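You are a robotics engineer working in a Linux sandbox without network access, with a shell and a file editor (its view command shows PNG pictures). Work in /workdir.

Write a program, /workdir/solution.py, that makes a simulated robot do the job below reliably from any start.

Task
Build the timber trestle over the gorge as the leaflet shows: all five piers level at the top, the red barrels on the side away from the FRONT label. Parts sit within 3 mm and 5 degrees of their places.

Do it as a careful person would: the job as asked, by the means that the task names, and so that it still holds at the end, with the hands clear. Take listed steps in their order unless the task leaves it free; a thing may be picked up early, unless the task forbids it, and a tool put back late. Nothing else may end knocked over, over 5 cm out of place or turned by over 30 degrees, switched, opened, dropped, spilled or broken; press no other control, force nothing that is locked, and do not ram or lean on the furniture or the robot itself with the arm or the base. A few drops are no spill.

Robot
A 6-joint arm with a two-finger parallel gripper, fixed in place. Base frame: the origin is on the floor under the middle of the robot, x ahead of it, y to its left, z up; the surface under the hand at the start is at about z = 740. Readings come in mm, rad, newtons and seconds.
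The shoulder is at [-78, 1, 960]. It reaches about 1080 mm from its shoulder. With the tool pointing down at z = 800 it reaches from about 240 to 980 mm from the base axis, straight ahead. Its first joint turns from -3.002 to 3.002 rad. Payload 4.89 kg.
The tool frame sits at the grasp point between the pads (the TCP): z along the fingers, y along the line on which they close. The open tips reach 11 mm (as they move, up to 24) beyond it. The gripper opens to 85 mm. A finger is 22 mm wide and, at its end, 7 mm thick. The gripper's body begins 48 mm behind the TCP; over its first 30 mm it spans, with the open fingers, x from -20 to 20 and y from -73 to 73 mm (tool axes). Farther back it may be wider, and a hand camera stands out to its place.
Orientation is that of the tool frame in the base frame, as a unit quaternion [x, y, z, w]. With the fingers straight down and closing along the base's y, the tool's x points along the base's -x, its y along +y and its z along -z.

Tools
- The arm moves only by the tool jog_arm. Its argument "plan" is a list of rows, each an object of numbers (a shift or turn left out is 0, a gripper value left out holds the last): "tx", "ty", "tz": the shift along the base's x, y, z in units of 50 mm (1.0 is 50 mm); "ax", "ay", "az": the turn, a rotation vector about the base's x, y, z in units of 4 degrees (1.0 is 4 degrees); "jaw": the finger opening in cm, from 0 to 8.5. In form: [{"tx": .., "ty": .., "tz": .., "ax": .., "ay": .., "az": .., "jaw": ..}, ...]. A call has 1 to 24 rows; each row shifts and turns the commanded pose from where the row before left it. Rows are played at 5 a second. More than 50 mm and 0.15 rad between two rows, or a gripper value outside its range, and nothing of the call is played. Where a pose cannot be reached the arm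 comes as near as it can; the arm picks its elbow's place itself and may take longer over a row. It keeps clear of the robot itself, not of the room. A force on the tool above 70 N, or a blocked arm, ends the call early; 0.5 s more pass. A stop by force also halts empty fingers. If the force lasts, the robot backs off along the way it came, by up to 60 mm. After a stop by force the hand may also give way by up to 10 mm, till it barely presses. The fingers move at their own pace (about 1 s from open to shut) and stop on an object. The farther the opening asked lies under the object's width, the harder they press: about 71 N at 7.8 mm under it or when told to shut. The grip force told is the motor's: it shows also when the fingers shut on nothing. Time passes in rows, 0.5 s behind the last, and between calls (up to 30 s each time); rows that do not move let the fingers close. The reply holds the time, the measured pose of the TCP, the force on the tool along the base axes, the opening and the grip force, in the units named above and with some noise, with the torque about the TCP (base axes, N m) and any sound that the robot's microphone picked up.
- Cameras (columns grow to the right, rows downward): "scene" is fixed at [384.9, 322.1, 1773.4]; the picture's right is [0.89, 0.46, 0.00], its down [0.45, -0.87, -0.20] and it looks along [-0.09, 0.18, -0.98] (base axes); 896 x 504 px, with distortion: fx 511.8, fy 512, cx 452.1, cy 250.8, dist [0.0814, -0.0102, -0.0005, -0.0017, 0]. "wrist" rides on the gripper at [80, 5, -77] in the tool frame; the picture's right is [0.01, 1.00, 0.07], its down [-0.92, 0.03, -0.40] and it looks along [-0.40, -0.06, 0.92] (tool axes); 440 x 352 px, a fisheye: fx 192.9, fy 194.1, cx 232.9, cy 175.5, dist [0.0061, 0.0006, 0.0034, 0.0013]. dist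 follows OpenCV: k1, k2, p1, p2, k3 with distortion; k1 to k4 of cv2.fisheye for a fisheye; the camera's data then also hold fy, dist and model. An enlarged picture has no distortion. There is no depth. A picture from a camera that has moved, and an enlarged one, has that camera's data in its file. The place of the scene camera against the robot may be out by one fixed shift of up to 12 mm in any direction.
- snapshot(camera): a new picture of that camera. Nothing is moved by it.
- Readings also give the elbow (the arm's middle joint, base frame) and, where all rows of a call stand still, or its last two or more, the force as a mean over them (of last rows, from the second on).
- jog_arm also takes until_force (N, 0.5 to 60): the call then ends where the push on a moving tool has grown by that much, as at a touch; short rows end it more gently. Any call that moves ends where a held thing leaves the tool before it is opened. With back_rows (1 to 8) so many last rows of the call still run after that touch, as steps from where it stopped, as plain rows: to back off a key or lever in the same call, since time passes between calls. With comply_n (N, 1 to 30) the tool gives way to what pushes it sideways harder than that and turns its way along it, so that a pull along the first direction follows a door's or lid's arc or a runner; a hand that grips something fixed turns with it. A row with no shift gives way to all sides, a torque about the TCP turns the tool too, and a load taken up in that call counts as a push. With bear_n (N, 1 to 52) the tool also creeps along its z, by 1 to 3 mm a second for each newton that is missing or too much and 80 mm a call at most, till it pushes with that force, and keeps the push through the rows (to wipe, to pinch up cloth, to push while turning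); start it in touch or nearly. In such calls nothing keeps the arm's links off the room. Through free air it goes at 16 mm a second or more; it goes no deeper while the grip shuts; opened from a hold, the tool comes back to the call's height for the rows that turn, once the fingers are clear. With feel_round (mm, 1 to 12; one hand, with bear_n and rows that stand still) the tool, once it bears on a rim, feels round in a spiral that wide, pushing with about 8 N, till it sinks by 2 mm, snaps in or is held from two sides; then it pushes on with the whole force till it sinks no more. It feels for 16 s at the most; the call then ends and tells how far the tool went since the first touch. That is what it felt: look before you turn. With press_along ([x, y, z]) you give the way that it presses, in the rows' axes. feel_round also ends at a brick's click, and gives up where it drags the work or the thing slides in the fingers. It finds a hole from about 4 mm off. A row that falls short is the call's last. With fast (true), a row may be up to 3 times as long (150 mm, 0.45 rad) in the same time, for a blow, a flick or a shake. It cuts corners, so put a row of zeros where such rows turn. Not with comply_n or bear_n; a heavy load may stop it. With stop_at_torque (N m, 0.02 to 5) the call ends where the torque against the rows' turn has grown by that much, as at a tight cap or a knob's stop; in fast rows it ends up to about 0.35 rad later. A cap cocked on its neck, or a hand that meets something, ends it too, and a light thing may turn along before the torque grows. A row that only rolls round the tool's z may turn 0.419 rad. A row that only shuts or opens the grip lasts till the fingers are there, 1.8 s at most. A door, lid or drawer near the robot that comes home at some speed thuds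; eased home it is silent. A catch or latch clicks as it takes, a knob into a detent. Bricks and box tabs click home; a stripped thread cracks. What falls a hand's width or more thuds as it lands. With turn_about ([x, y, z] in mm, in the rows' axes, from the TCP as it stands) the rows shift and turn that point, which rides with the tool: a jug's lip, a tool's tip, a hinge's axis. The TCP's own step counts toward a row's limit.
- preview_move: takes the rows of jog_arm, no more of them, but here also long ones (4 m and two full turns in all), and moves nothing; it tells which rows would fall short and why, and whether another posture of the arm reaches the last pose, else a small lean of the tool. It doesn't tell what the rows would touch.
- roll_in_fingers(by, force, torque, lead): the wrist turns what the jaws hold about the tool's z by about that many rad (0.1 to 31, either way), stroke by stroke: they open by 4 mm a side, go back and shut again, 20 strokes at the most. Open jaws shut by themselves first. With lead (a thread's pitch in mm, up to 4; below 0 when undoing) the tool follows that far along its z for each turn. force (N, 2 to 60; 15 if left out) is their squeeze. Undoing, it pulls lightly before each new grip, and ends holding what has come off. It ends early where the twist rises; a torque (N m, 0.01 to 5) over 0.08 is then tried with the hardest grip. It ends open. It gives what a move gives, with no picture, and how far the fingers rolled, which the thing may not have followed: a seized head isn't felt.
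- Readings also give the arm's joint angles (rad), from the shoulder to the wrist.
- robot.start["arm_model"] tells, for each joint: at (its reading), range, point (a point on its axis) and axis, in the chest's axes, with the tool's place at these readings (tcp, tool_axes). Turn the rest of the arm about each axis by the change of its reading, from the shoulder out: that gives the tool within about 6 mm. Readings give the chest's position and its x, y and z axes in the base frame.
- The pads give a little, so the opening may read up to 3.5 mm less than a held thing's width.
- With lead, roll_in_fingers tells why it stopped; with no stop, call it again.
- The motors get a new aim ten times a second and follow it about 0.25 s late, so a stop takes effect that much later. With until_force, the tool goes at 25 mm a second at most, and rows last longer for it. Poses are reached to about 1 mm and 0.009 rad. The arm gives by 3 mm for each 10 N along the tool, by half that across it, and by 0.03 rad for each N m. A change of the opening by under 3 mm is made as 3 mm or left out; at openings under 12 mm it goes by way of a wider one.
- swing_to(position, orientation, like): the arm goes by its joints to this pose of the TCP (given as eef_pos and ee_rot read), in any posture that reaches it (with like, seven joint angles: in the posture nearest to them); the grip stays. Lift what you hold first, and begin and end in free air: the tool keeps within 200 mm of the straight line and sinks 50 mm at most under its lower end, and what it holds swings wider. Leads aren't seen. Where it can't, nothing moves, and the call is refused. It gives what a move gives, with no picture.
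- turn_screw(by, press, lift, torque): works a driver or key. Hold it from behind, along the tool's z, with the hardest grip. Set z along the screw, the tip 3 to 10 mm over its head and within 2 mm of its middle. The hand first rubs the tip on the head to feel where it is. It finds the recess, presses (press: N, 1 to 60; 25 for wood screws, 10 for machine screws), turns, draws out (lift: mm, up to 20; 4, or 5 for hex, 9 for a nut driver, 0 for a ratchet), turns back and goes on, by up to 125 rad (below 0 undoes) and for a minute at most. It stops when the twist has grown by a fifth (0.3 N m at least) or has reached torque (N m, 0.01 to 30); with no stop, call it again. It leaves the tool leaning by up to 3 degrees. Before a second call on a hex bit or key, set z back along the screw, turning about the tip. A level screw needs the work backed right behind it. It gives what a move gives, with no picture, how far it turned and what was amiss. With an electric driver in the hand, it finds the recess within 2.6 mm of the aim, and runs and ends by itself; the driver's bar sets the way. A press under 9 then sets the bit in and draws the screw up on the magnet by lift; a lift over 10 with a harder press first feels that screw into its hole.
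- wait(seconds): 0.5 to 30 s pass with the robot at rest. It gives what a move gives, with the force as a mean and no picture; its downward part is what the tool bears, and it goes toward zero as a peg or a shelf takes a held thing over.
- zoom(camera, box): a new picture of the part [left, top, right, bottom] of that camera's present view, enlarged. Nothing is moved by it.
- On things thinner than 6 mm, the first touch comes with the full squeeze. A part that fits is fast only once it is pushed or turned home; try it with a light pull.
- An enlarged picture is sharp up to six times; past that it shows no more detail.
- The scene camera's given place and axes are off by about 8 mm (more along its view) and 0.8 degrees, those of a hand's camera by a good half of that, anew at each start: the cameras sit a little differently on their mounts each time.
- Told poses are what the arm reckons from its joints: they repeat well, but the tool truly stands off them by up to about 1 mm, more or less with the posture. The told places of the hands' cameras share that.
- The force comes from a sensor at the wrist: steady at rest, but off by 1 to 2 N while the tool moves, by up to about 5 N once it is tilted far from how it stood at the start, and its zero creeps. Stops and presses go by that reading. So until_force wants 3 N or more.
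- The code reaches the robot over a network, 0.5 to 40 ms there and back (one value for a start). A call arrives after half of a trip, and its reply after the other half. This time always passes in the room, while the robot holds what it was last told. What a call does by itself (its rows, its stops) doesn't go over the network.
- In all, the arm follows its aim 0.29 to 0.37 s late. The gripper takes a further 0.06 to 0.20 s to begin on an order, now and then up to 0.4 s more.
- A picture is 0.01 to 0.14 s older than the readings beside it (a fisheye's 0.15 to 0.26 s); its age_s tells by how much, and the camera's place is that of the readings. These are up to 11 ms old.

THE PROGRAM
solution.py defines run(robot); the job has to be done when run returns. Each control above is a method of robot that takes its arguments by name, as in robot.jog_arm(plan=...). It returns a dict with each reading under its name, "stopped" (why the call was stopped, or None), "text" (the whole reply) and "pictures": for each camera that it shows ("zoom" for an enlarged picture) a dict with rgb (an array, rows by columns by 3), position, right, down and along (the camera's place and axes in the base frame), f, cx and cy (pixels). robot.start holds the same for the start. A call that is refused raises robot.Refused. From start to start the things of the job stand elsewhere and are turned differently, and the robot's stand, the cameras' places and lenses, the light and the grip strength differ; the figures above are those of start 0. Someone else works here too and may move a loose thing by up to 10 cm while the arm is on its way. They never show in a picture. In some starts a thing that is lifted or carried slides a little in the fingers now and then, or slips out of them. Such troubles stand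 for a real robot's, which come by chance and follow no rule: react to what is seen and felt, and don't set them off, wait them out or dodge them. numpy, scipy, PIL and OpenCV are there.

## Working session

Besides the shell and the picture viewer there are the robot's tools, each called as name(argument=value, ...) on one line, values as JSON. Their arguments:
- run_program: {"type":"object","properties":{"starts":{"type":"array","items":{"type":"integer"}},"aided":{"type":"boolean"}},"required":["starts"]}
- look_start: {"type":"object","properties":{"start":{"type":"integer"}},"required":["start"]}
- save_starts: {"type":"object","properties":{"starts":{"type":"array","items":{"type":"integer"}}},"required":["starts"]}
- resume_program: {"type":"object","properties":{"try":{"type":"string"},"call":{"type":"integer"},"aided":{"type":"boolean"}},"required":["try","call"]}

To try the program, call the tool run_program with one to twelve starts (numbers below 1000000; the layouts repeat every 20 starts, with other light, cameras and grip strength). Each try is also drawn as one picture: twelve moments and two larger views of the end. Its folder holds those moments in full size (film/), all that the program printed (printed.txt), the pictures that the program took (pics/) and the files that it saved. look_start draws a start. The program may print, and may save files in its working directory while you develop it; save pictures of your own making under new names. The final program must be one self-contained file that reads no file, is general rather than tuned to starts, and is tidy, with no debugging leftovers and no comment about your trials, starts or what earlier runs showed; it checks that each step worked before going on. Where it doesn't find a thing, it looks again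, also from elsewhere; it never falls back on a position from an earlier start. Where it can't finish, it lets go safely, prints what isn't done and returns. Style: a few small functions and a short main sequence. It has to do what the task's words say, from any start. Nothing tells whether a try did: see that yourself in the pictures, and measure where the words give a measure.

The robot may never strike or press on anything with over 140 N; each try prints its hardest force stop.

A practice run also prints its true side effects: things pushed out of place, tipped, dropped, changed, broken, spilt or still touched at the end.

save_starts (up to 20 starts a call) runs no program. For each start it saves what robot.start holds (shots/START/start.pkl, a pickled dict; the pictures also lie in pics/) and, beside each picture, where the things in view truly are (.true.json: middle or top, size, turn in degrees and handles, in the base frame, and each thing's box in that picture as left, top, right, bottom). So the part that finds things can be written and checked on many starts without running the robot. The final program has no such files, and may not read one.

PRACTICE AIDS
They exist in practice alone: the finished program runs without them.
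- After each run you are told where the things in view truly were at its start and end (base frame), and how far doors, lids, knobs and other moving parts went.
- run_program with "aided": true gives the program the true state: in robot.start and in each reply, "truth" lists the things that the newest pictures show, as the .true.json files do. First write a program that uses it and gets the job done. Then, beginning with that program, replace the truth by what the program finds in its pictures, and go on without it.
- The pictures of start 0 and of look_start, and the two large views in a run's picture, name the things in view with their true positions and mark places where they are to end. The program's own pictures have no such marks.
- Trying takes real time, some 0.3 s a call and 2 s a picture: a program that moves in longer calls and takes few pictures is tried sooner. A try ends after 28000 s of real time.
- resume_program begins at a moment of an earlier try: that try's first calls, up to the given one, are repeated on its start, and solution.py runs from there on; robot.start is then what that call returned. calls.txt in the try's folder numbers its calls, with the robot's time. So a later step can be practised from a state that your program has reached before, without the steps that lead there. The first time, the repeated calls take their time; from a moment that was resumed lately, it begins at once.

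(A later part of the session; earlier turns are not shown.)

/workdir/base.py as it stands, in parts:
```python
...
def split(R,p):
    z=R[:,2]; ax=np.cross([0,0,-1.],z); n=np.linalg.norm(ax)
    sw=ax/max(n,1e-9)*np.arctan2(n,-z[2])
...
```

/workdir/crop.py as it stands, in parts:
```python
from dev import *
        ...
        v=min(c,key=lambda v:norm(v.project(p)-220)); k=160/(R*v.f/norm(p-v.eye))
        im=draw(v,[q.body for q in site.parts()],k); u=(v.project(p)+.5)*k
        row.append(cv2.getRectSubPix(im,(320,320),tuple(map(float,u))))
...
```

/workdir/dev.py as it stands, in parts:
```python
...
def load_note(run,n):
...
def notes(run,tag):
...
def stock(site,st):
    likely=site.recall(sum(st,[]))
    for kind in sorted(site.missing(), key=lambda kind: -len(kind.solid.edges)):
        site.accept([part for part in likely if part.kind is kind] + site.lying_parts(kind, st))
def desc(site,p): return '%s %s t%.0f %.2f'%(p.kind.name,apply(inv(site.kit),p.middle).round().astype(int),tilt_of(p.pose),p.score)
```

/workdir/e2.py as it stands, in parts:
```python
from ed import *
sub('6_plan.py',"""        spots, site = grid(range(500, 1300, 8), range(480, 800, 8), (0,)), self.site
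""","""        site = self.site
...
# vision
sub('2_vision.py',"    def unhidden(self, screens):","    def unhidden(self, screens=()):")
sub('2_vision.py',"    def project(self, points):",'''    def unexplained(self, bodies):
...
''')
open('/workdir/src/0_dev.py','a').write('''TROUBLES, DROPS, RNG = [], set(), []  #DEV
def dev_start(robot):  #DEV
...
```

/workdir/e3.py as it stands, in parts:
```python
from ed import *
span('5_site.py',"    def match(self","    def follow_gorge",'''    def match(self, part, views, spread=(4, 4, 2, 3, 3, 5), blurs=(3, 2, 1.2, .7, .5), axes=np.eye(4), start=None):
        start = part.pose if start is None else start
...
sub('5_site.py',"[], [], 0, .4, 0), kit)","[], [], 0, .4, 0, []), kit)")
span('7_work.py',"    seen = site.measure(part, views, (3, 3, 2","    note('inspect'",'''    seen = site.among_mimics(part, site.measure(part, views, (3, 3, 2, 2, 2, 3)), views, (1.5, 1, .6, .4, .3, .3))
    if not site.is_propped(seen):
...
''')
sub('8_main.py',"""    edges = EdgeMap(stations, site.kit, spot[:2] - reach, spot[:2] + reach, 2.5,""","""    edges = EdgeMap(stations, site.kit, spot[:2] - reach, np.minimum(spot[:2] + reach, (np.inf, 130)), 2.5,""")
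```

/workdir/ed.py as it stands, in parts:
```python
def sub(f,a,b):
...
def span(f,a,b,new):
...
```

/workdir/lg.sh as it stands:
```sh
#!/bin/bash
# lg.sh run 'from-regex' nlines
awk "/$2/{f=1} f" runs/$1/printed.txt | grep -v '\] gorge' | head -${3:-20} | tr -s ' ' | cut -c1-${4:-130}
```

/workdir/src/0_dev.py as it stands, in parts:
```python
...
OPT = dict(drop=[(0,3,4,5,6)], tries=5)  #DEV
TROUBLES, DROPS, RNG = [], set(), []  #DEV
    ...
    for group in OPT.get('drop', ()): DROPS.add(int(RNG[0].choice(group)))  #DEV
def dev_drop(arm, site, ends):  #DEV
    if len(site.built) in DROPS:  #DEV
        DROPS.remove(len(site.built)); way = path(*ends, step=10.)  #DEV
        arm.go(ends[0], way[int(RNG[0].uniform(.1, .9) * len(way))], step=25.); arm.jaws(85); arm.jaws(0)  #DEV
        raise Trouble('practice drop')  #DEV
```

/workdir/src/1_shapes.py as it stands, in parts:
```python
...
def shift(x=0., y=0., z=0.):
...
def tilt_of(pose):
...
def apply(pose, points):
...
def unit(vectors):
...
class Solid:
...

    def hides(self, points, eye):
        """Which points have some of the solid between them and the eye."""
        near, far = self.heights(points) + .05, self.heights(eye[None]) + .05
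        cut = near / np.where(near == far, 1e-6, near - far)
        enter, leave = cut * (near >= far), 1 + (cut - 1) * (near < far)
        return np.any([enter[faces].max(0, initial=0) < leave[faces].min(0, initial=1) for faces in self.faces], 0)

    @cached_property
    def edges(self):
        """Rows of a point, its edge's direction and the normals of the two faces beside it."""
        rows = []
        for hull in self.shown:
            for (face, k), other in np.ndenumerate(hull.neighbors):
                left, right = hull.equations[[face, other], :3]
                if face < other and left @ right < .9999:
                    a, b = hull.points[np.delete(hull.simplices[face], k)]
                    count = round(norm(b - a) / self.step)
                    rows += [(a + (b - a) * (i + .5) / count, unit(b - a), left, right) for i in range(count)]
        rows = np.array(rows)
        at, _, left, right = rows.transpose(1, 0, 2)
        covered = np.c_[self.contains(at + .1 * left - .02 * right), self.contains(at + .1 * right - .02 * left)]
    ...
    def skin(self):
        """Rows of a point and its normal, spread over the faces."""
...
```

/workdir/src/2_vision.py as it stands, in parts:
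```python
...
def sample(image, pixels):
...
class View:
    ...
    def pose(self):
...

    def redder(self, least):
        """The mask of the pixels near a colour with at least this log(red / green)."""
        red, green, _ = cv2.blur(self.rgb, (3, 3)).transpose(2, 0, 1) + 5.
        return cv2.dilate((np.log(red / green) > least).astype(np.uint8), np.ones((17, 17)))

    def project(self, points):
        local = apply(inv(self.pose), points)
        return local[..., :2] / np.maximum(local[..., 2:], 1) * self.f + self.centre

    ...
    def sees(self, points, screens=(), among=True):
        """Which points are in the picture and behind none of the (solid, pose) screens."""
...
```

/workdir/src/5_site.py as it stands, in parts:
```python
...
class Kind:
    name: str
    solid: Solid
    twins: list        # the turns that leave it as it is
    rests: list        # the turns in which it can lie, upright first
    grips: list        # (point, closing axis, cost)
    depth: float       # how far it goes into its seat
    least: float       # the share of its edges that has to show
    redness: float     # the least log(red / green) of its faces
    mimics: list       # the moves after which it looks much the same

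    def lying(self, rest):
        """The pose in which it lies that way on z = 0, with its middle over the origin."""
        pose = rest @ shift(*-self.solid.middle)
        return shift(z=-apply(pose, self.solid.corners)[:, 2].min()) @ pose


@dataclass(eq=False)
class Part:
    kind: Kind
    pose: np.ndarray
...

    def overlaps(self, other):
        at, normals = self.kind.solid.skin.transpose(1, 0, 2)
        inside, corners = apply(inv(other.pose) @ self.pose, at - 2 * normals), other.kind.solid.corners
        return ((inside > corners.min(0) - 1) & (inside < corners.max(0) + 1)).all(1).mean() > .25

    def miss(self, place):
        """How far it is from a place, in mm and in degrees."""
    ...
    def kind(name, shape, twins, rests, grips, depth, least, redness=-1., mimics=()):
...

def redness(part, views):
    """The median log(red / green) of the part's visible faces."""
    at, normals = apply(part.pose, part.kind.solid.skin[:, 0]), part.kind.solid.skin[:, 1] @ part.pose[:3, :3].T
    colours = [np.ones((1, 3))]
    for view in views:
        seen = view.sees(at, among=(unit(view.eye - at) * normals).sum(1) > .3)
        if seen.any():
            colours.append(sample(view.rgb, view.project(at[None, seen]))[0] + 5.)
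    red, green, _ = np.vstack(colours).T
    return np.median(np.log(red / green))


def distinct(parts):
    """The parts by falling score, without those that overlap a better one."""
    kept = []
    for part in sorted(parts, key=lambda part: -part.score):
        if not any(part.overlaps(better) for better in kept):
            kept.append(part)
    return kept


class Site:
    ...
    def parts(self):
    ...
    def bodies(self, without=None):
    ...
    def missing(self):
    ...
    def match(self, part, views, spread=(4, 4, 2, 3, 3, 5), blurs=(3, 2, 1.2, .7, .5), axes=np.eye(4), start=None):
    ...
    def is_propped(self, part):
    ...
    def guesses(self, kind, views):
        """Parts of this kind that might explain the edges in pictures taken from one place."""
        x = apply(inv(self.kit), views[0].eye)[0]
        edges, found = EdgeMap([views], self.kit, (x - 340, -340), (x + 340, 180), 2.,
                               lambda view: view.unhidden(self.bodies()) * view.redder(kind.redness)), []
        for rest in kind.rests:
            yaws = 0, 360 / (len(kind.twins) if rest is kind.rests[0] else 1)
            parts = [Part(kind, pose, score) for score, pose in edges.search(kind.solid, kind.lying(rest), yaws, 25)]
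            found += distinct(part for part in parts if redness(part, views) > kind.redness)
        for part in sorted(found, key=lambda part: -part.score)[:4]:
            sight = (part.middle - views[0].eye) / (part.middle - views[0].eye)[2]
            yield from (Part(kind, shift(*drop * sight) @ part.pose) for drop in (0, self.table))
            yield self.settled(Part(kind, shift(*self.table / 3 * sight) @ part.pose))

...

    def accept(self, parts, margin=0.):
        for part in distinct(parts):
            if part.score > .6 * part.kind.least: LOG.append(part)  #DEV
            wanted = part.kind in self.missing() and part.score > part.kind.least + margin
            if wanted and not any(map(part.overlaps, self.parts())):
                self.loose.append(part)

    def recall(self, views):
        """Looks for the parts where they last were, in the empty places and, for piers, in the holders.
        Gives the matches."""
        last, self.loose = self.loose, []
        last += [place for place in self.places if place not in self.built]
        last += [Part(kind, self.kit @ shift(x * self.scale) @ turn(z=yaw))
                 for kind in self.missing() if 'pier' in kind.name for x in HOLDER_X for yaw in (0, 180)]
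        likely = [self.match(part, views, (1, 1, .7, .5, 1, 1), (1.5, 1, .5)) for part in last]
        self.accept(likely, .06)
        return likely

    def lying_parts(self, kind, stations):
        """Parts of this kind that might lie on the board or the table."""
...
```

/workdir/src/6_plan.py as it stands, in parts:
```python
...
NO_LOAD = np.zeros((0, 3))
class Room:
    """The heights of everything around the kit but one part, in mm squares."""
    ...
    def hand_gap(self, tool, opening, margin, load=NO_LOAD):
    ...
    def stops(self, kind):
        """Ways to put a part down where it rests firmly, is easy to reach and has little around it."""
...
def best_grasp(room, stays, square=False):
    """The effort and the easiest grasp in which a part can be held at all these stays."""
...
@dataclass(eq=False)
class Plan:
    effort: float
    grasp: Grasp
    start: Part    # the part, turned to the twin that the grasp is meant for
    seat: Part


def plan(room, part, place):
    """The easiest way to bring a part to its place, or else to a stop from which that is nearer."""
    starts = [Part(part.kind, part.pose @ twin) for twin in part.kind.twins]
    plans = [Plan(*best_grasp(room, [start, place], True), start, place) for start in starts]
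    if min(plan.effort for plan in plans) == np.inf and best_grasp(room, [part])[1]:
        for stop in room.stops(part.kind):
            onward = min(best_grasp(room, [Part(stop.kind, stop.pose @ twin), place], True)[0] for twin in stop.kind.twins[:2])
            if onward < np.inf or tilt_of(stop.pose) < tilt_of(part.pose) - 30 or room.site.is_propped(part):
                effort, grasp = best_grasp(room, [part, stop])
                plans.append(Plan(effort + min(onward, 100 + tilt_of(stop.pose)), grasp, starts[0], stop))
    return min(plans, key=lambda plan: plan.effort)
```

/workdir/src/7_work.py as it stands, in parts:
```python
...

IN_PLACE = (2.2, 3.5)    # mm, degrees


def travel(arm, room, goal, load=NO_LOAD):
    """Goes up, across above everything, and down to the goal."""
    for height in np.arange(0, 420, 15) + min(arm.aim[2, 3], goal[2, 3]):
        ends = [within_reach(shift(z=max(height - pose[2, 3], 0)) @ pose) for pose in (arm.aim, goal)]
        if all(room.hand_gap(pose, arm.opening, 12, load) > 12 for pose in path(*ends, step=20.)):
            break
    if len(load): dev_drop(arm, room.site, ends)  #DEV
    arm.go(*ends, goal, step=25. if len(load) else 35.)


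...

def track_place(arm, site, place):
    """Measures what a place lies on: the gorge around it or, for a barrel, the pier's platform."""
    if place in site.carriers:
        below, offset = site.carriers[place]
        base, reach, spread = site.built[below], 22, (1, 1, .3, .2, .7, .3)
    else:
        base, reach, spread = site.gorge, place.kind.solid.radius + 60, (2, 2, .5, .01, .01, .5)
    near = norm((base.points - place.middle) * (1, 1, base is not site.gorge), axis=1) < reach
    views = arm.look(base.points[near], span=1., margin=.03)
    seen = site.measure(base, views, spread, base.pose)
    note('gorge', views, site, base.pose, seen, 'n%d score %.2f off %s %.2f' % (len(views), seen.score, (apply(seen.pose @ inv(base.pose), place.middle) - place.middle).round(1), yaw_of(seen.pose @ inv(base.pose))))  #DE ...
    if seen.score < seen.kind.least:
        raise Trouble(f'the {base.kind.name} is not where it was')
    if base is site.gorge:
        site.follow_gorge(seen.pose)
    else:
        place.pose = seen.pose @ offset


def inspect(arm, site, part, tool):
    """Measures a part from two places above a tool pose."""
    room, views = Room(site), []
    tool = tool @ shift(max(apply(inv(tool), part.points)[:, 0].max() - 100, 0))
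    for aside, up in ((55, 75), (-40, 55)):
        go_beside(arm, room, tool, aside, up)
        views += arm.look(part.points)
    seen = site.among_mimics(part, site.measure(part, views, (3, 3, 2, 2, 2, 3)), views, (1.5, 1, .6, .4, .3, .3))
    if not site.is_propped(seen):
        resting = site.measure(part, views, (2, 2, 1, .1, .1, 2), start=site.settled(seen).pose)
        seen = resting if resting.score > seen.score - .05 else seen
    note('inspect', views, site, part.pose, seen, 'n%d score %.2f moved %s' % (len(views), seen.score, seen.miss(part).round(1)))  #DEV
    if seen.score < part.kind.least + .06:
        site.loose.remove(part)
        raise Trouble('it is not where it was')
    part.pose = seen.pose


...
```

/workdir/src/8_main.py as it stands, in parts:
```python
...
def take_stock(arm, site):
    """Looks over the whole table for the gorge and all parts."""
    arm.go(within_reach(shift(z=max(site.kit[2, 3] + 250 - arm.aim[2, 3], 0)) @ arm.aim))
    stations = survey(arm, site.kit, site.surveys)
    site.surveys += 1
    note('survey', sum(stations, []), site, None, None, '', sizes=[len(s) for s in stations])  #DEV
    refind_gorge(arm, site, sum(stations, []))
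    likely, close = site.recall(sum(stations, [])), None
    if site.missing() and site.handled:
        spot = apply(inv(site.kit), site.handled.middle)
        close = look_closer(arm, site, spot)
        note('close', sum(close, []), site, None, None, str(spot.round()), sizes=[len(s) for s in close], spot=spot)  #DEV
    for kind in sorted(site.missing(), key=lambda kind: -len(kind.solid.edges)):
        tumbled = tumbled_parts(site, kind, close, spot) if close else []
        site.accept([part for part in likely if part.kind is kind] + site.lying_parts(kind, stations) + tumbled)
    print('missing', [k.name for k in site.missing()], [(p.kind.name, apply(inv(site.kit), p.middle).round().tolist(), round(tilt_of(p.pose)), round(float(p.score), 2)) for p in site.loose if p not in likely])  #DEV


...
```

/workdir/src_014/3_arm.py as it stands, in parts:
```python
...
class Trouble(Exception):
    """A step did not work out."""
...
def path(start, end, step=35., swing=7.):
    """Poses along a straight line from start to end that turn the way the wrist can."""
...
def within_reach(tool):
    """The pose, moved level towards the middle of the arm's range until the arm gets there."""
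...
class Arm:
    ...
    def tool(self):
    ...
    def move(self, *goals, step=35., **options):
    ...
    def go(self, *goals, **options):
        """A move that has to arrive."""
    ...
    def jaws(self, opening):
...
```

run_program(starts=[0,28,25,3])

```text
start 0: the program ran to its end; ended at 686 s after 585 calls; force stops 0; side effects: none; picture: runs/015_start0/film.png
truly, at the start (base frame, mm): shortest timber pier middle [480.0, 726.0, 770.0], turned -169.0 degrees; medium timber pier middle [-89.0, 619.0, 784.0], turned 11.0 degrees; tallest timber pier middle [-32.0, 624.0, 793.0], turned -169.0 degrees; tall timber pier middle [423.0, 721.0, 789.0], turned 11.0 degrees; short timber pier middle [-144.0, 601.0, 775.0], turned -169.0 degrees; stone abutment middle [70.0, 413.0, 768.0], turned -11.0 degrees; long stringer middle [219.0, 587.0, 754.0], turned -173.0 degrees; track deck middle [-55.0, 502.0, 755.0], turned 180.0 degrees; red water barrel middle [-67.0, 453.0, 758.0], turned -132.0 degrees; stone abutment middle [574.0, 558.0, 772.0], turned 150.0 degrees; long stringer middle [224.0, 532.0, 754.0], turned -169.0 degrees; track deck middle [254.0, 483.0, 755.0], turned 10.0 degrees; red water barrel middle [499.0, 586.0, 758.0], turned -139.0 degrees; plaster gorge middle [196.0, 669.0, 783.0], turned 11.0 degrees; trestle kit board middle [207.0, 614.0, 748.0], turned 11.0 degrees
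truly, at the end (base frame, mm): shortest timber pier middle [91.0, 649.0, 825.0], turned -169.0 degrees; medium timber pier middle [142.0, 666.0, 816.0], turned 11.0 degrees; tallest timber pier middle [196.0, 670.0, 802.0], turned -169.0 degrees; tall timber pier middle [247.0, 685.0, 810.0], turned 11.0 degrees; short timber pier middle [300.0, 691.0, 819.0], turned -169.0 degrees; stone abutment middle [40.0, 638.0, 834.0], turned -169.0 degrees; long stringer middle [200.0, 655.0, 847.0], turned -169.0 degrees; track deck middle [276.0, 685.0, 855.0], turned 11.0 degrees; red water barrel middle [135.0, 703.0, 854.0], turned -124.0 degrees; stone abutment middle [352.0, 701.0, 834.0], turned 11.0 degrees; long stringer middle [194.0, 685.0, 847.0], turned -169.0 degrees; track deck middle [115.0, 654.0, 855.0], turned 11.0 degrees; red water barrel middle [240.0, 723.0, 854.0], turned -134.0 degrees; trestle kit board middle [207.0, 614.0, 748.0], turned 11.0 degrees; plaster gorge middle [196.0, 669.0, 783.0], turned 11.0 degrees
                                                                                                                                                                                                                                                                                                                                                                                                                                                                                                                                                                                                                                                                                                                                                                                                                                                                                                                                                                                                                                                                                                                                                                                                                                                                                                                                                                                                 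                                                                                                                                                                                                                                                                                                                                                                                                                                                                                                                                                                                                                                                                                                                                                                                                                                                                                                                                                                                                                                                                                                                                              BUILT 13 ['shortest pier: practice drop @213'] t 769

start 28: the program ran to its end; ended at 431 s after 395 calls; force stops 0; side effects: none; picture: runs/015_start28/film.png
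truly, at the start (base frame, mm): shortest timber pier middle [592.0, 608.0, 773.0], turned 173.0 degrees; medium timber pier middle [11.0, 683.0, 787.0], turned -7.0 degrees; tallest timber pier middle [67.0, 670.0, 796.0], turned 173.0 degrees; tall timber pier middle [535.0, 620.0, 793.0], turned -7.0 degrees; short timber pier middle [-47.0, 683.0, 779.0], turned 173.0 degrees; stone abutment middle [58.0, 507.0, 775.0], turned -44.0 degrees; long stringer middle [270.0, 553.0, 757.0], turned 168.0 degrees; track deck middle [-94.0, 760.0, 750.0], turned 86.0 degrees; red water barrel middle [-28.0, 541.0, 761.0], turned 63.0 degrees; stone abutment middle [655.0, 449.0, 775.0], turned -52.0 degrees; long stringer middle [295.0, 485.0, 757.0], turned -18.0 degrees; track deck middle [677.0, 599.0, 758.0], turned -121.0 degrees; red water barrel middle [587.0, 488.0, 761.0], turned -177.0 degrees; plaster gorge middle [301.0, 642.0, 786.0], turned -7.0 degrees; trestle kit board middle [294.0, 585.0, 751.0], turned -7.0 degrees; trestle leaflet middle [222.0, 899.0, 875.0], turned -15.0 degrees
truly, at the end (base frame, mm): shortest timber pier middle [592.0, 608.0, 773.0], turned 173.0 degrees; medium timber pier middle [11.0, 683.0, 787.0], turned -7.0 degrees; tallest timber pier middle [290.0, 650.0, 787.0], turned -11.0 degrees; tall timber pier middle [535.0, 620.0, 793.0], turned -7.0 degrees; short timber pier middle [-47.0, 683.0, 779.0], turned 173.0 degrees; stone abutment middle [58.0, 507.0, 775.0], turned -44.0 degrees; long stringer middle [270.0, 553.0, 757.0], turned 168.0 degrees; track deck middle [-94.0, 760.0, 750.0], turned 86.0 degrees; red water barrel middle [-28.0, 541.0, 761.0], turned 63.0 degrees; stone abutment middle [655.0, 449.0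, 775.0], turned -52.0 degrees; long stringer middle [295.0, 485.0, 757.0], turned -18.0 degrees; track deck middle [677.0, 599.0, 758.0], turned -121.0 degrees; red water barrel middle [587.0, 488.0, 761.0], turned -177.0 degrees; trestle kit board middle [294.0, 585.0, 751.0], turned -7.0 degrees
                                                                                                                                                                                                                                                                                                                                                                                                                                                                                                                                                                                                                                                                                                                                                                                                                                                                                                                                                                                                                                                                                                                                                                                                                                                                                                                                                                                                                                                                                                                                                                                                                                                                                                                                                                                                                                                                                                                                                                                                                                                                                                                                                                                    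                                                                                                                                                              BUILT 0 ['tallest pier: practice drop @70', 'tallest pier: the hand cannot get at it @129', 'tallest pier: the hand cannot get at it @188', 'tallest pier: the hand cannot get at it @247', 'tallest pier: the hand cannot get at it @306'] t 778

start 25: the program ran to its end; ended at 595 s after 551 calls; force stops 0; side effects: none; picture: runs/015_start25/film.png
truly, at the start (base frame, mm): shortest timber pier middle [668.0, 482.0, 777.0], turned 172.0 degrees; medium timber pier middle [87.0, 573.0, 791.0], turned -8.0 degrees; tallest timber pier middle [143.0, 558.0, 800.0], turned 172.0 degrees; tall timber pier middle [612.0, 496.0, 797.0], turned -8.0 degrees; short timber pier middle [29.0, 575.0, 783.0], turned 172.0 degrees; stone abutment middle [-16.0, 412.0, 779.0], turned -43.0 degrees; long stringer middle [596.0, 268.0, 752.0], turned -7.0 degrees; track deck middle [82.0, 471.0, 762.0], turned 172.0 degrees; red water barrel middle [36.0, 423.0, 765.0], turned -32.0 degrees; stone abutment middle [768.0, 373.0, 770.0], turned 178.0 degrees; long stringer middle [352.0, 379.0, 761.0], turned -7.0 degrees; track deck middle [627.0, 377.0, 762.0], turned 171.0 degrees; red water barrel middle [671.0, 321.0, 765.0], turned 117.0 degrees; plaster gorge middle [377.0, 524.0, 790.0], turned -8.0 degrees; trestle kit board middle [369.0, 467.0, 755.0], turned -8.0 degrees; trestle leaflet middle [443.0, 752.0, 879.0], turned -10.0 degrees
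truly, at the end (base frame, mm): shortest timber pier middle [270.0, 539.0, 833.0], turned 172.0 degrees; medium timber pier middle [322.0, 539.0, 824.0], turned -8.0 degrees; tallest timber pier middle [381.0, 524.0, 810.0], turned 172.0 degrees; tall timber pier middle [431.0, 522.0, 818.0], turned -9.0 degrees; short timber pier middle [347.0, 524.0, 790.0], turned 172.0 degrees; stone abutment middle [216.0, 548.0, 842.0], turned 172.0 degrees; long stringer middle [596.0, 268.0, 752.0], turned -7.0 degrees; track deck middle [82.0, 471.0, 762.0], turned 172.0 degrees; red water barrel middle [36.0, 423.0, 765.0], turned -32.0 degrees; stone abutment middle [537.0, 501.0, 842.0], turned -8.0 degrees; long stringer middle [352.0, 379.0, 761.0], turned -7.0 degrees; track deck middle [627.0, 377.0, 762.0], turned 171.0 degrees; red water barrel middle [671.0, 321.0, 765.0], turned 117.0 degrees; plaster gorge middle [377.0, 524.0, 790.0], turned -8.0 degrees; trestle kit board middle [369.0, 467.0, 755.0], turned -8.0 degrees
                                                                                                                                                                                                                                                                                                                                                                                                                                                                                                                                                                                                                                                                                                                                                                                                                                                                                                                                                                                                                                                                                                                                                                                                                                                                                                                                                                                                         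                                                                                                                                                                                                                                                                                                                                                                                                                                                                                                                                                                                                                                                                                                                                                                                                                                                                                                                                                     BUILT 6 ['short pier: practice drop @240', 'short pier: it is not where it was @301', 'short pier: the hand cannot get at it @362', 'short pier: the hand cannot get at it @423', 'short pier: the hand cannot get at it @460'] t 896

start 3: the program ran to its end; ended at 524 s after 500 calls; force stops 0; side effects: trestle pier4 was dropped, not set down; picture: runs/015_start3/film.png
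truly, at the start (base frame, mm): shortest timber pier middle [542.0, 729.0, 766.0], turned -178.0 degrees; medium timber pier middle [-68.0, 715.0, 780.0], turned 2.0 degrees; tallest timber pier middle [-8.0, 710.0, 790.0], turned -178.0 degrees; tall timber pier middle [482.0, 733.0, 786.0], turned 2.0 degrees; short timber pier middle [-128.0, 706.0, 772.0], turned -178.0 degrees; stone abutment middle [200.0, 535.0, 768.0], turned 71.0 degrees; long stringer middle [236.0, 603.0, 749.0], turned -175.0 degrees; track deck middle [-163.0, 536.0, 749.0], turned 77.0 degrees; red water barrel middle [-83.0, 544.0, 753.0], turned 125.0 degrees; stone abutment middle [416.0, 530.0, 768.0], turned 66.0 degrees; long stringer middle [242.0, 571.0, 749.0], turned -178.0 degrees; track deck middle [612.0, 715.0, 750.0], turned 78.0 degrees; red water barrel middle [500.0, 643.0, 753.0], turned -70.0 degrees
truly, at the end (base frame, mm): shortest timber pier middle [125.0, 715.0, 824.0], turned -178.0 degrees; medium timber pier middle [181.0, 723.0, 814.0], turned 2.0 degrees; tallest timber pier middle [233.0, 718.0, 800.0], turned -178.0 degrees; tall timber pier middle [293.0, 726.0, 808.0], turned 2.0 degrees; short timber pier middle [252.0, 721.0, 787.0], turned -174.0 degrees; stone abutment middle [69.0, 713.0, 834.0], turned -178.0 degrees; long stringer middle [236.0, 603.0, 749.0], turned -175.0 degrees; track deck middle [-164.0, 536.0, 749.0], turned 77.0 degrees; red water barrel middle [-83.0, 545.0, 753.0], turned 125.0 degrees; stone abutment middle [405.0, 724.0, 834.0], turned 2.0 degrees; long stringer middle [242.0, 571.0, 749.0], turned -178.0 degrees; track deck middle [612.0, 715.0, 750.0], turned 78.0 degrees; red water barrel middle [500.0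, 643.0, 753.0], turned -70.0 degrees; trestle kit board middle [239.0, 659.0, 743.0], turned 2.0 degrees
                                                                                                                                                                                                                                                                                                                                                                                                                                                                                                                                                                                                                                                                                                                                                                                                                                                                                                                                                                                                                                                                                                                                                                                                                                                                                                                                                                                                                                                                                                                                                                                                                                                                                                                                                                                                                                                                                                                                                                                                                                                                                                                                                                                                                                                                                                                                                                       BUILT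 6 ['short pier: practice drop @243', 'short pier: it is not where it was @281', 'short pier: it is not where it was @338', 'short pier: it is not where it was @376', 'short pier: it is not where it was @414'] t 634
```

```bash
cd /workdir && export OMP_NUM_THREADS=1 OPENBLAS_NUM_THREADS=1; for s in 0 28 25 3; do echo == $s; ./lg.sh 015_start$s '!! at' 13 150 | grep -v 'survey $'; done
```

```text
== 0
 !! at [ 41. 0. 187.] 0.0 56.1 None
shortest pier: practice drop
 gorge in survey 0.62 [0.3 0. ]
 [29] close [ 41. 1. 156.]
missing [] [('shortest pier', [30.0, -117.0, 16.0], 91, 0.47)]
shortest pier call 268 t 391
 plan: width 68.3 cost 9.0 at [-5. 0. 27.] lean 51 -> 40, to place [0. 0.]
 [30] inspect n2 score 0.67 moved [0.9 0.8]
 width 68.4 of 68.3, force 47
 [31] held n2 3s score 0.70 slid [-0.3 -0.2 0.3] [-0.2 0. 0.2]
 hover: off [0.6 0.6] down: off [ 0.3 -0.2 -0.1] [ 0.1 -0.2 -0.2] [0.1, -1.2, 5.4] 
 [33] inspect n2 score 0.66 moved [0.7 0.5]
== 28
 !! at [-129. -0. 190.] 0.0 65.6 None
tallest pier: practice drop
 gorge in survey 0.55 [0.2 0. ]
 [4] close [-129. -1. 135.]
missing ['deck'] [('tallest pier', [-11.0, 6.0, 35.0], 107, 0.43)]
tallest pier call 125 t 290
 [5] inspect n2 score 0.50 moved [0.7 0.8]
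tallest pier: the hand cannot get at it
 gorge in survey 0.60 [0.4 0. ]
 [7] close [-11. 6. 35.]
missing [] [('deck', [-406.0, 71.0, -2.0], 0, 0.49)]
== 25
 !! at [-47. 2. 200.] 0.0 30.8 None
short pier: practice drop
 gorge in survey 0.55 [1.5 0.4]
 [34] close [-47. 2. 162.]
missing ['stringer'] [('short pier', [-100.0, -54.0, 35.0], 155, 0.34)]
short pier call 297 t 509
 [35] inspect n2 score 0.07 moved [0.4 0.6]
short pier: it is not where it was
 gorge in survey 0.54 [0.4 0.1]
 [37] close [-100. -54. 35.]
missing [] [('short pier', [-29.0, -4.0, 34.0], 48, 0.4), ('stringer', [252.0, -222.0, -4.0], 0, 0.55)]
== 3
 !! at [ 36. 1. 200.] 0.0 64.9 None
short pier: practice drop
 gorge in survey 0.64 [1.1 0.3]
missing [] []
short pier call 276 t 399
 plan: width 8.0 cost 0.0 at [-0. 0. 42.] lean 0 -> 0, to place [0. 0.]
 [34] inspect n2 score 0.19 moved [1.3 0.8]
short pier: it is not where it was
 gorge in survey 0.62 [0.2 0. ]
 [36] close [-364. -0. 28.]
missing [] [('short pier', [-342.0, 86.0, 23.0], 158, 0.28)]
```

```bash
cd /workdir && export OMP_NUM_THREADS=1 OPENBLAS_NUM_THREADS=1; sed -i 's/im=draw(v,\[q.body for q in site.parts()\],k)/im=draw(v,[],k)/' crop.py; python3 crop.py 85 015_start28 4 -11 6 35 015_start25 34 -29 -4 34 015_start3 33 15 3 40
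```

```text
(no output)
```

View /workdir/v/a.png

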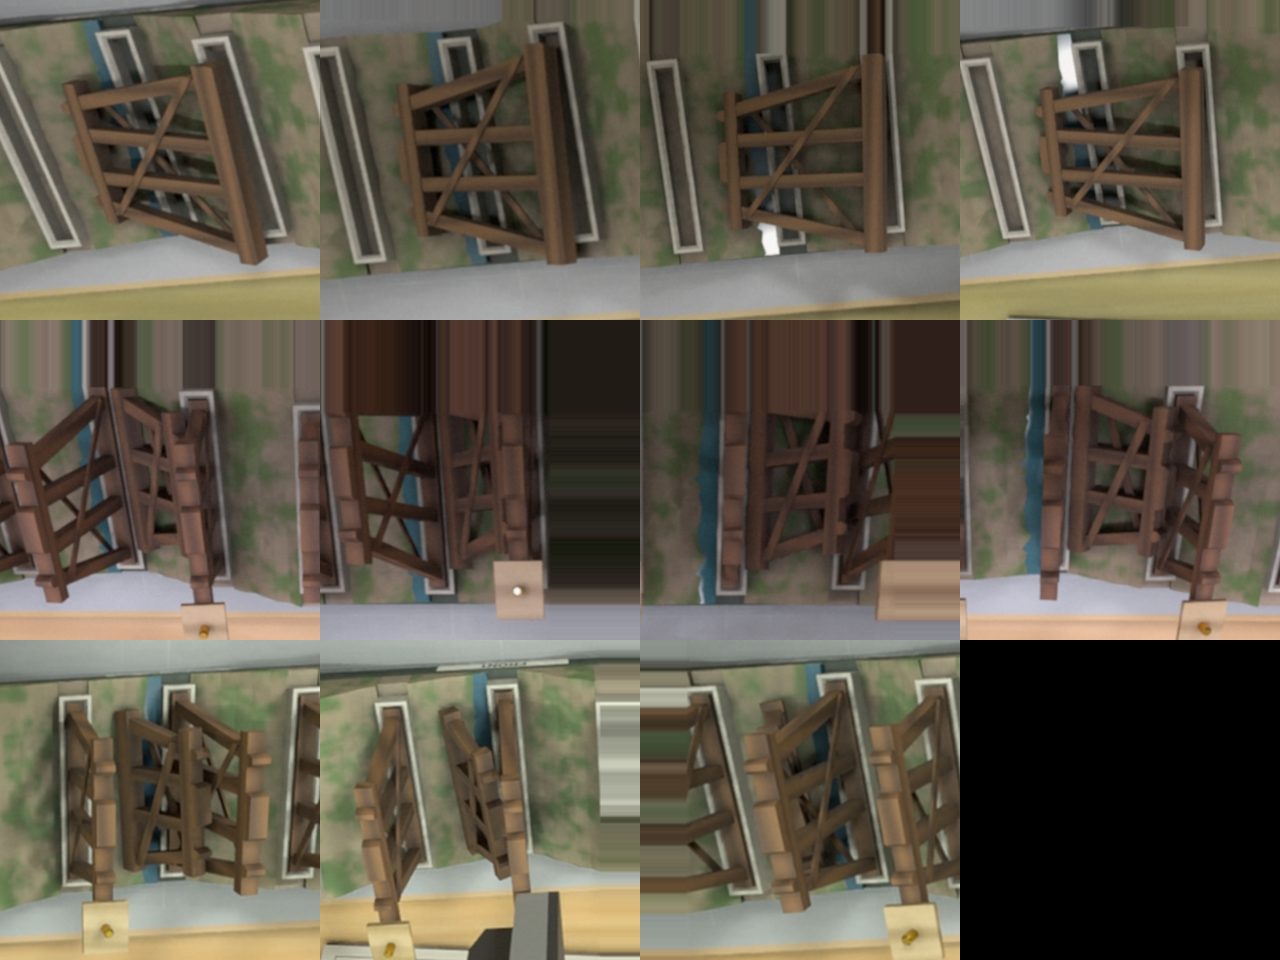

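```bash
cd /workdir && export OMP_NUM_THREADS=1 OPENBLAS_NUM_THREADS=1; cat > t12.py <<'E'
from t11 import *
V,site,part,D=load_note(sys.argv[1],int(sys.argv[2])); part.pose=D['seen']; room=Room(site,part); place=[p for p in site.places if p not in site.built][0]
e,g=best_grasp(room,[part]); print(e, g and (g.width,g.pose[:3,3].round()))
for s in room.stops(part.kind): print(apply(inv(site.kit),s.middle).round(),round(tilt_of(s.pose)),'%.1f %.1f'%(best_grasp(room,[s,place],True)[0],best_grasp(room,[part,s])[0]),end=' | ')
E
python3 t12.py 015_start28 5; echo; cat > t15.py <<'E'
from dev import *
def cols(site,part,V):
    at, normals = apply(part.pose, part.kind.solid.skin[:, 0]), part.kind.solid.skin[:, 1] @ part.pose[:3, :3].T
    C=[np.ones((1,3))]
    for v in V:
        seen=v.sees(at+.2*normals,site.bodies(part),among=(unit(v.eye-at)*normals).sum(1)>.3)
        if seen.any(): C.append(sample(cv2.blur(v.rgb,(3,3)),v.project(at[None,seen]))[0]+5.)
    r,g,b=np.log(np.vstack(C)).T
    return ' '.join('%s'%(np.percentile(x,(20,50,80))*100).round().astype(int) for x in (r-g,g-b,g))
for run in ('015_start28','015_start25','015_start3'):
    for n in (notes(run,'survey')[1],notes(run,'close')[0],notes(run,'close')[1]):
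        V,site,part,D=load_note(run,n)
        P=[p for p in site.parts() if p.kind.name in('short pier','medium pier')]
        for p in P: print(run[-2:],n,desc(site,p)[:-5],cols(site,p,V))
    for n in notes(run,'inspect')[:2]:
        V,site,p,D=load_note(run,n); p.pose=D['seen']; print('  insp',cols(site,p,V))
E
python3 t15.py
```

```text
8.596120499485155 (np.float64(69.49105262577099), array([-9.,  0., 59.]))
[ 211. -190.   44.] 0 -0.8 inf | [ 234. -182.   44.] 0 -0.6 inf | [ 196. -144.   44.] 0 -0.3 inf | [ 219. -182.   44.] 0 1.0 inf | [ 211. -175.   44.] 0 -0.0 inf | [ 234. -182.   44.] 0 -0.2 inf | [ 196. -144.   44.] 0 -0.5 inf | [ 242. -190.   44.] 0 -0.7 inf | [ 234. -190.    4.] 90 22.5 inf | [ 242. -190.    4.] 90 25.7 inf | [ 227. -182.    4.] 90 18.9 inf | [ 257. -190.    4.] 90 21.4 inf | [ 250. -190.    4.] 90 23.8 inf | [ 257. -182.    4.] 90 inf inf | [ 227. -190.    4.] 90 inf inf | [ 242. -182.    4.] 90 inf inf | 
28 3 medium pier [-294    6   36] t1 [16 25 28] [22 27 31] [376 399 445]
28 3 short pier [-351    0   27] t1 [23 26 28] [22 27 31] [377 401 430]
28 4 short pier [-352    0   27] t1 [24 27 30] [23 28 32] [350 369 391]
28 4 medium pier [-293    6   36] t1 [18 25 29] [23 29 33] [364 391 434]
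28 7 medium pier [-293    7   35] t1 [24 26 29] [22 27 39] [338 361 395]
28 7 short pier [-351    0   27] t1 [0 0 0] [0 0 0] [0 0 0]
  insp [24 27 29] [22 27 31] [356 383 411]
  insp [25 28 30] [25 30 34] [374 419 438]
25 33 short pier [-47   2 162] t0 [ 5 17 26] [ 0 17 24] [429 496 512]
25 33 medium pier [-54   7  68] t0 [24 34 38] [10 16 21] [343 378 425]
25 34 medium pier [-55   7  68] t0 [18 32 38] [11 18 23] [343 376 434]
25 37 medium pier [-55   7  68] t0 [25 33 38] [11 16 20] [333 371 430]
  insp [31 35 39] [11 14 18] [353 376 406]
  insp [33 36 40] [14 19 24] [333 361 397]
t3 33 short pier [ 36   1 163] t0 [ 0 17 25] [13 36 45] [403 477 518]
t3 33 medium pier [-55   7  70] t0 [14 23 27] [30 36 42] [385 412 454]
t3 36 medium pier [-56   7  70] t0 [0 0 0] [0 0 0] [0 0 0]
t3 43 medium pier [-56   7  70] t0 [0 0 0] [0 0 0] [0 0 0]
  insp [21 24 27] [29 35 39] [403 425 443]
  insp [22 25 27] [31 37 42] [393 411 433]
```

```bash
cd /workdir && export OMP_NUM_THREADS=1 OPENBLAS_NUM_THREADS=1; cat > e4.py <<'E'
from ed import *
span('6_plan.py',"def plan(room",None,'''def easiest(room, part, seat, square=False):
    starts = [Part(part.kind, part.pose @ twin) for twin in part.kind.twins]
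    return min((Move(*best_grasp(room, [start, seat], square), start, seat) for start in starts), key=lambda move: move.effort)


def plan(room, part, place):
    """The easiest move that brings a part to its place, or else to a stop from which that is nearer."""
    moves = [easiest(room, part, place, square=True)]
    if not moves[0].grasp and best_grasp(room, [part])[1]:
        for stop in room.stops(part.kind):
            onward = easiest(room, stop, place, square=True)
            if onward.grasp or tilt_of(stop.pose) < tilt_of(part.pose) - 30 or room.site.is_propped(part):
                moves.append(easiest(room, part, stop))
                moves[-1].effort += min(onward.effort, 100 + tilt_of(stop.pose))
    return min(moves, key=lambda move: move.effort)
''')
sub('6_plan.py',"class Plan:","class Move:")
span('7_work.py',"def travel","def track_place",'''def crossing(room, opening, start, goal, load):
    """Poses above start and goal, as low as may be, with a free way between them."""
    for height in np.arange(0, 420, 10) + min(start[2, 3], goal[2, 3]):
        ends = [within_reach(shift(z=max(height - pose[2, 3], 0)) @ pose) for pose in (start, goal)]
        if all(room.hand_gap(pose, opening, 12, load) > 12 for pose in path(*ends, step=20.)):
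            break
    return ends


def travel(arm, room, goal, load=NO_LOAD):
    """Goes up, across and down to the goal. A load goes along the front of the gorge, not over what is built."""
    kit, poses, stages = room.site.kit, [arm.aim], [goal]
    (x0, y0, z0), (x1, y1, z1) = apply(inv(kit), [arm.aim[:3, 3], goal[:3, 3]])
    if len(load) and abs(x1 - x0) > 45:
        stages = [shift(*kit[:3, :3] @ (0, min(LANE_Y - y, 0), min(z0 - z, 0))) @ pose
                  for pose, y, z in ((arm.aim, y0, z0), (goal, y1, z1))] + stages
    for stage in stages:
        poses += crossing(room, arm.opening, poses[-1], stage, load)
    if len(load): dev_drop(arm, room.site, poses)  #DEV
    arm.go(*poses, goal, step=25. if len(load) else 35.)


def go_beside(arm, room, tool, aside, up, load=NO_LOAD):
    """Goes to a free place above a tool pose and along its closing line, counted towards the front."""
    side = np.sign((apply(room.site.kit, (0, -300, 0)) - tool[:3, 3]) @ tool[:3, 1] + .01)
    pose = within_reach(shift(z=up) @ tool @ shift(y=aside * side))
    travel(arm, room, within_reach(shift(z=max(15 - room.hand_gap(pose, arm.opening, 12, load), 0)) @ pose), load)


''')
sub('7_work.py',"IN_PLACE = (2.2, 3.5)    # mm, degrees\n","IN_PLACE = (2.2, 3.5)    # mm, degrees\nLANE_Y = -135\n")
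span('0_dev.py',"def dev_drop",None,'''def dev_drop(arm, site, poses):  #DEV
    if len(site.built) in DROPS:  #DEV
        DROPS.remove(len(site.built)); way = [(k, p) for k in range(1, len(poses)) for p in path(poses[k - 1], poses[k], step=10., swing=99)[1:]]  #DEV
        k, p = way[int(RNG[0].uniform(*OPT.get('when', (.1, 1))) * len(way))]  #DEV
        arm.go(*poses[:k], p, step=25.); arm.jaws(85); arm.jaws(0)  #DEV
        raise Trouble('practice drop')  #DEV
''')
span('2_vision.py',"    def redder(self","    def project",'''    @cached_property
    def tints(self):
        """Each pixel's log(red / green) and log(green / blue)."""
        return -np.diff(np.log(cv2.blur(self.rgb, (3, 3)) + np.float32(5)))

''')
sub('5_site.py',"""    mimics: list       # the moves after which it looks much the same
""","""    mimics: list       # the moves after which it looks much the same
    tint = None        # known once it has been seen closely

    def has_colour(self, tints):
        if self.tint is None:
            return tints[..., 0] > self.redness
        return norm(tints - self.tint, axis=-1) < .08 + .15 * self.tint @ self.tint

    def near_colour(self, view):
        return cv2.dilate(cv2.medianBlur(self.has_colour(view.tints).astype(np.uint8), 3), np.ones((13, 13)))
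""")
span('5_site.py',"def redness(part","def distinct","")
sub('5_site.py',"""    def overlaps(self""","""    def tints(self, views, screens=()):
        \"\"\"The colours that the pictures show on its faces.\"\"\"
        at, normals = apply(self.pose, self.kind.solid.skin[:, 0]), self.kind.solid.skin[:, 1] @ self.pose[:3, :3].T
        tints = [np.zeros((1, 2))]
        for view in views:
            if (seen := view.sees(at, screens, (unit(view.eye - at) * normals).sum(1) > .3)).any():
                tints.append(sample(view.tints, view.project(at[None, seen]))[0])
        return np.vstack(tints)

    def has_colour(self, views, screens=()):
        self.share = self.kind.has_colour(self.tints(views, screens)).mean()  #DEV
        return self.kind.has_colour(self.tints(views, screens)).mean() > .5

    def overlaps(self""")
sub('5_site.py',"view.redder(kind.redness)","kind.near_colour(view)")
sub('8_main.py',"view.redder(kind.redness)","kind.near_colour(view)")
sub('5_site.py',"if redness(part, views) > kind.redness)","if part.has_colour(views))")
span('5_site.py',"    def accept","    def recall",'''    def accept(self, parts, views, margin=0.):
        """Adds the best of these matches to the loose parts, as far as they are wanted and likely."""
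        for part in sorted(parts, key=lambda part: -part.score):
            wanted = part.kind in self.missing() and part.score > part.kind.least + margin
            if wanted and not any(map(part.overlaps, self.parts())) and part.has_colour(views, self.bodies()):
                self.loose.append(part)

''')
sub('5_site.py',"self.accept(likely, .06)","self.accept(likely, views, .06)")
sub('8_main.py',"likely, close = site.recall(sum(stations, [])), None","likely, close = site.recall(sum(stations, [])), []")
sub('8_main.py',"site.lying_parts(kind, stations) + tumbled)","site.lying_parts(kind, stations) + tumbled,\n                    sum(stations + close, []))")
sub('7_work.py',"""        raise Trouble('it is not where it was')
    part.pose = seen.pose
""","""        raise Trouble('it is not where it was')
    part.pose, part.kind.tint = seen.pose, np.median(seen.tints(views, site.bodies(part)), 0)
""")
sub('7_work.py',"if seen.score < part.kind.least + .06:","if seen.score < part.kind.least + .06 or not seen.has_colour(views, site.bodies(part)):")
E
python3 e4.py; python3 - <<'E'
s=open('/workdir/dev.py').read().replace("site.lying_parts(kind, st))","site.lying_parts(kind, st),sum(st,[]))")
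s+='''
def learn(run,upto):
    for n in notes(run,'inspect'):
        if n<upto:
            V,site,p,D=load_note(run,n); q=Part(p.kind,D['seen'])
            if p.kind.tint is None: p.kind.tint=np.median(q.tints(V,site.bodies(p)),0)
'''
open('/workdir/dev.py','w').write(s)
E
cat > t15.py <<'E'
from dev import *
from collections import defaultdict
for run in sys.argv[1:]:
    learn(run,999); R=defaultdict(list)
    for n in notes(run,'survey')[1:2]+notes(run,'final'):
        V,site,part,D=load_note(run,n)
        for p in site.parts():
            p.has_colour(V,site.bodies(p)); R[p.kind.name.split()[-1],D['tag']].append(p.share)
        if D['tag']=='final': print('   built',' '.join('%.2f/%.1f'%((m:=site.match(p,V,(1,1,.7,.5,1,1),(1.5,1,.5))).score,m.miss(k)[0]) for k,p in site.built.items()))
    for n in notes(run,'inspect'):
        V,site,p,D=load_note(run,n); p.pose=D['seen']; p.has_colour(V,site.bodies(p)); R[p.kind.name.split()[-1],'i'].append(p.share)
    print(run[-2:],' '.join('%s.%s %d'%(k[0][:3],k[1][0],100*min(v)) for k,v in sorted(R.items())))
E
python3 t15.py 015_start0 014_start32 014_start37 & python3 t15.py 014_start26 013_start21 013_start24; wait
```

```text
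   built 0.35/0.6 0.53/0.5 0.51/0.3 0.34/0.6 0.44/0.9 0.33/0.7 0.37/0.7 0.29/0.8 0.32/1.2 0.54/0.4 0.57/1.0 0.78/0.6 0.83/0.9
t0 abu.f 14 abu.i 4 abu.s 4 bar.f 41 bar.i 24 bar.s 71 dec.f 63 dec.i 56 dec.s 67 pie.f 56 pie.i 71 pie.s 11 str.f 30 str.i 92 str.s 77
   built 0.29/1.0 0.58/0.5 0.49/1.3 0.32/1.2 0.38/0.9 0.25/0.8 0.36/1.7 0.28/0.7 0.37/1.8 0.58/0.4 0.57/1.0 0.79/0.8 0.81/0.9
32 abu.f 60 abu.i 44 bar.f 48 bar.i 59 dec.f 71 dec.i 71 pie.f 53 pie.i 80 str.f 3 str.i 93
   built 0.31/1.7 0.58/1.5 0.44/0.9 0.36/1.1 0.35/1.4 0.25/0.7 0.33/0.8 0.00/1.3 0.33/1.0 0.60/1.4 0.56/1.4 0.81/1.4 0.78/1.0
37 abu.f 60 abu.i 25 bar.f 46 bar.i 52 dec.f 70 dec.i 71 pie.f 70 pie.i 77 str.f 33 str.i 96
   built 0.32/0.7 0.48/0.9 0.55/1.0 0.33/0.7 0.37/0.5 0.26/0.8 0.35/1.0 0.00/0.2 0.26/0.4 0.61/0.8 0.61/0.3 0.78/0.9 0.84/0.6
26 abu.f 60 abu.i 94 abu.s 94 bar.f 43 bar.i 38 bar.s 69 dec.f 62 dec.i 57 dec.s 62 pie.f 61 pie.i 74 pie.s 59 str.f 0 str.i 86 str.s 0
   built 0.32/0.6 0.55/1.1 0.58/0.9 0.32/0.9 0.42/1.2 0.31/0.5 0.35/1.0 0.67/1.1 0.46/0.7 0.57/0.5 0.59/0.6 0.76/0.9 0.88/0.8
21 abu.f 45 abu.i 20 bar.f 44 bar.i 9 dec.f 65 dec.i 65 pie.f 63 pie.i 74 str.f 8 str.i 97
   built 0.34/1.6 0.51/0.8 0.57/0.2 0.40/1.5 0.40/0.8 0.28/0.9 0.37/1.5 0.00/0.3 0.41/1.1 0.55/1.6 0.53/1.0 0.76/1.2 0.86/1.2
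24 abu.f 63 abu.i 69 bar.f 43 bar.i 51 dec.f 62 dec.i 65 pie.f 62 pie.i 79 str.f 0 str.i 94
```

```bash
cd /workdir && export OMP_NUM_THREADS=1 OPENBLAS_NUM_THREADS=1; cat > t16.py <<'E'
from dev import *
from collections import defaultdict
for run in sys.argv[1:]:
    R=defaultdict(list)
    for n in notes(run,'inspect'):
        V,site,p,D=load_note(run,n); p.pose=D['seen']; t=p.tints(V,site.bodies(p)); R[p.kind.name.split()[-1]].append(np.median(t,0))
    print(run[-2:],' '.join('%s %s'%(k[:3],' '.join('%d,%d'%tuple(100*x) for x in v[:4])) for k,v in R.items() if k in('abutment','barrel','pier')))
E
python3 t16.py 015_start0 014_start32 014_start37 014_start26 013_start21 013_start24
```

```text
t0 pie 39,20 40,25 38,21 39,24 abu 14,24 10,13 11,20 8,12 bar 94,30 105,48 90,30 107,53
32 pie 17,29 16,29 18,33 16,31 abu 1,26 0,19 -2,17 0,24 bar 75,22 86,31 75,21 77,32
37 pie 29,37 29,40 28,38 28,39 abu 4,18 3,20 3,17 2,15 bar 86,27 95,37 82,29 100,40
26 pie 32,31 31,33 31,30 31,31 abu 12,7 13,9 11,7 11,7 bar 88,20 99,34 85,23 90,20
21 pie 26,45 26,46 26,44 26,45 abu 3,16 2,16 9,26 9,28 bar 87,74 97,104 81,67 101,113
24 pie 24,20 24,22 23,20 23,22 abu 1,18 0,18 0,16 1,25 bar 80,20 86,27 73,21 89,28
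```

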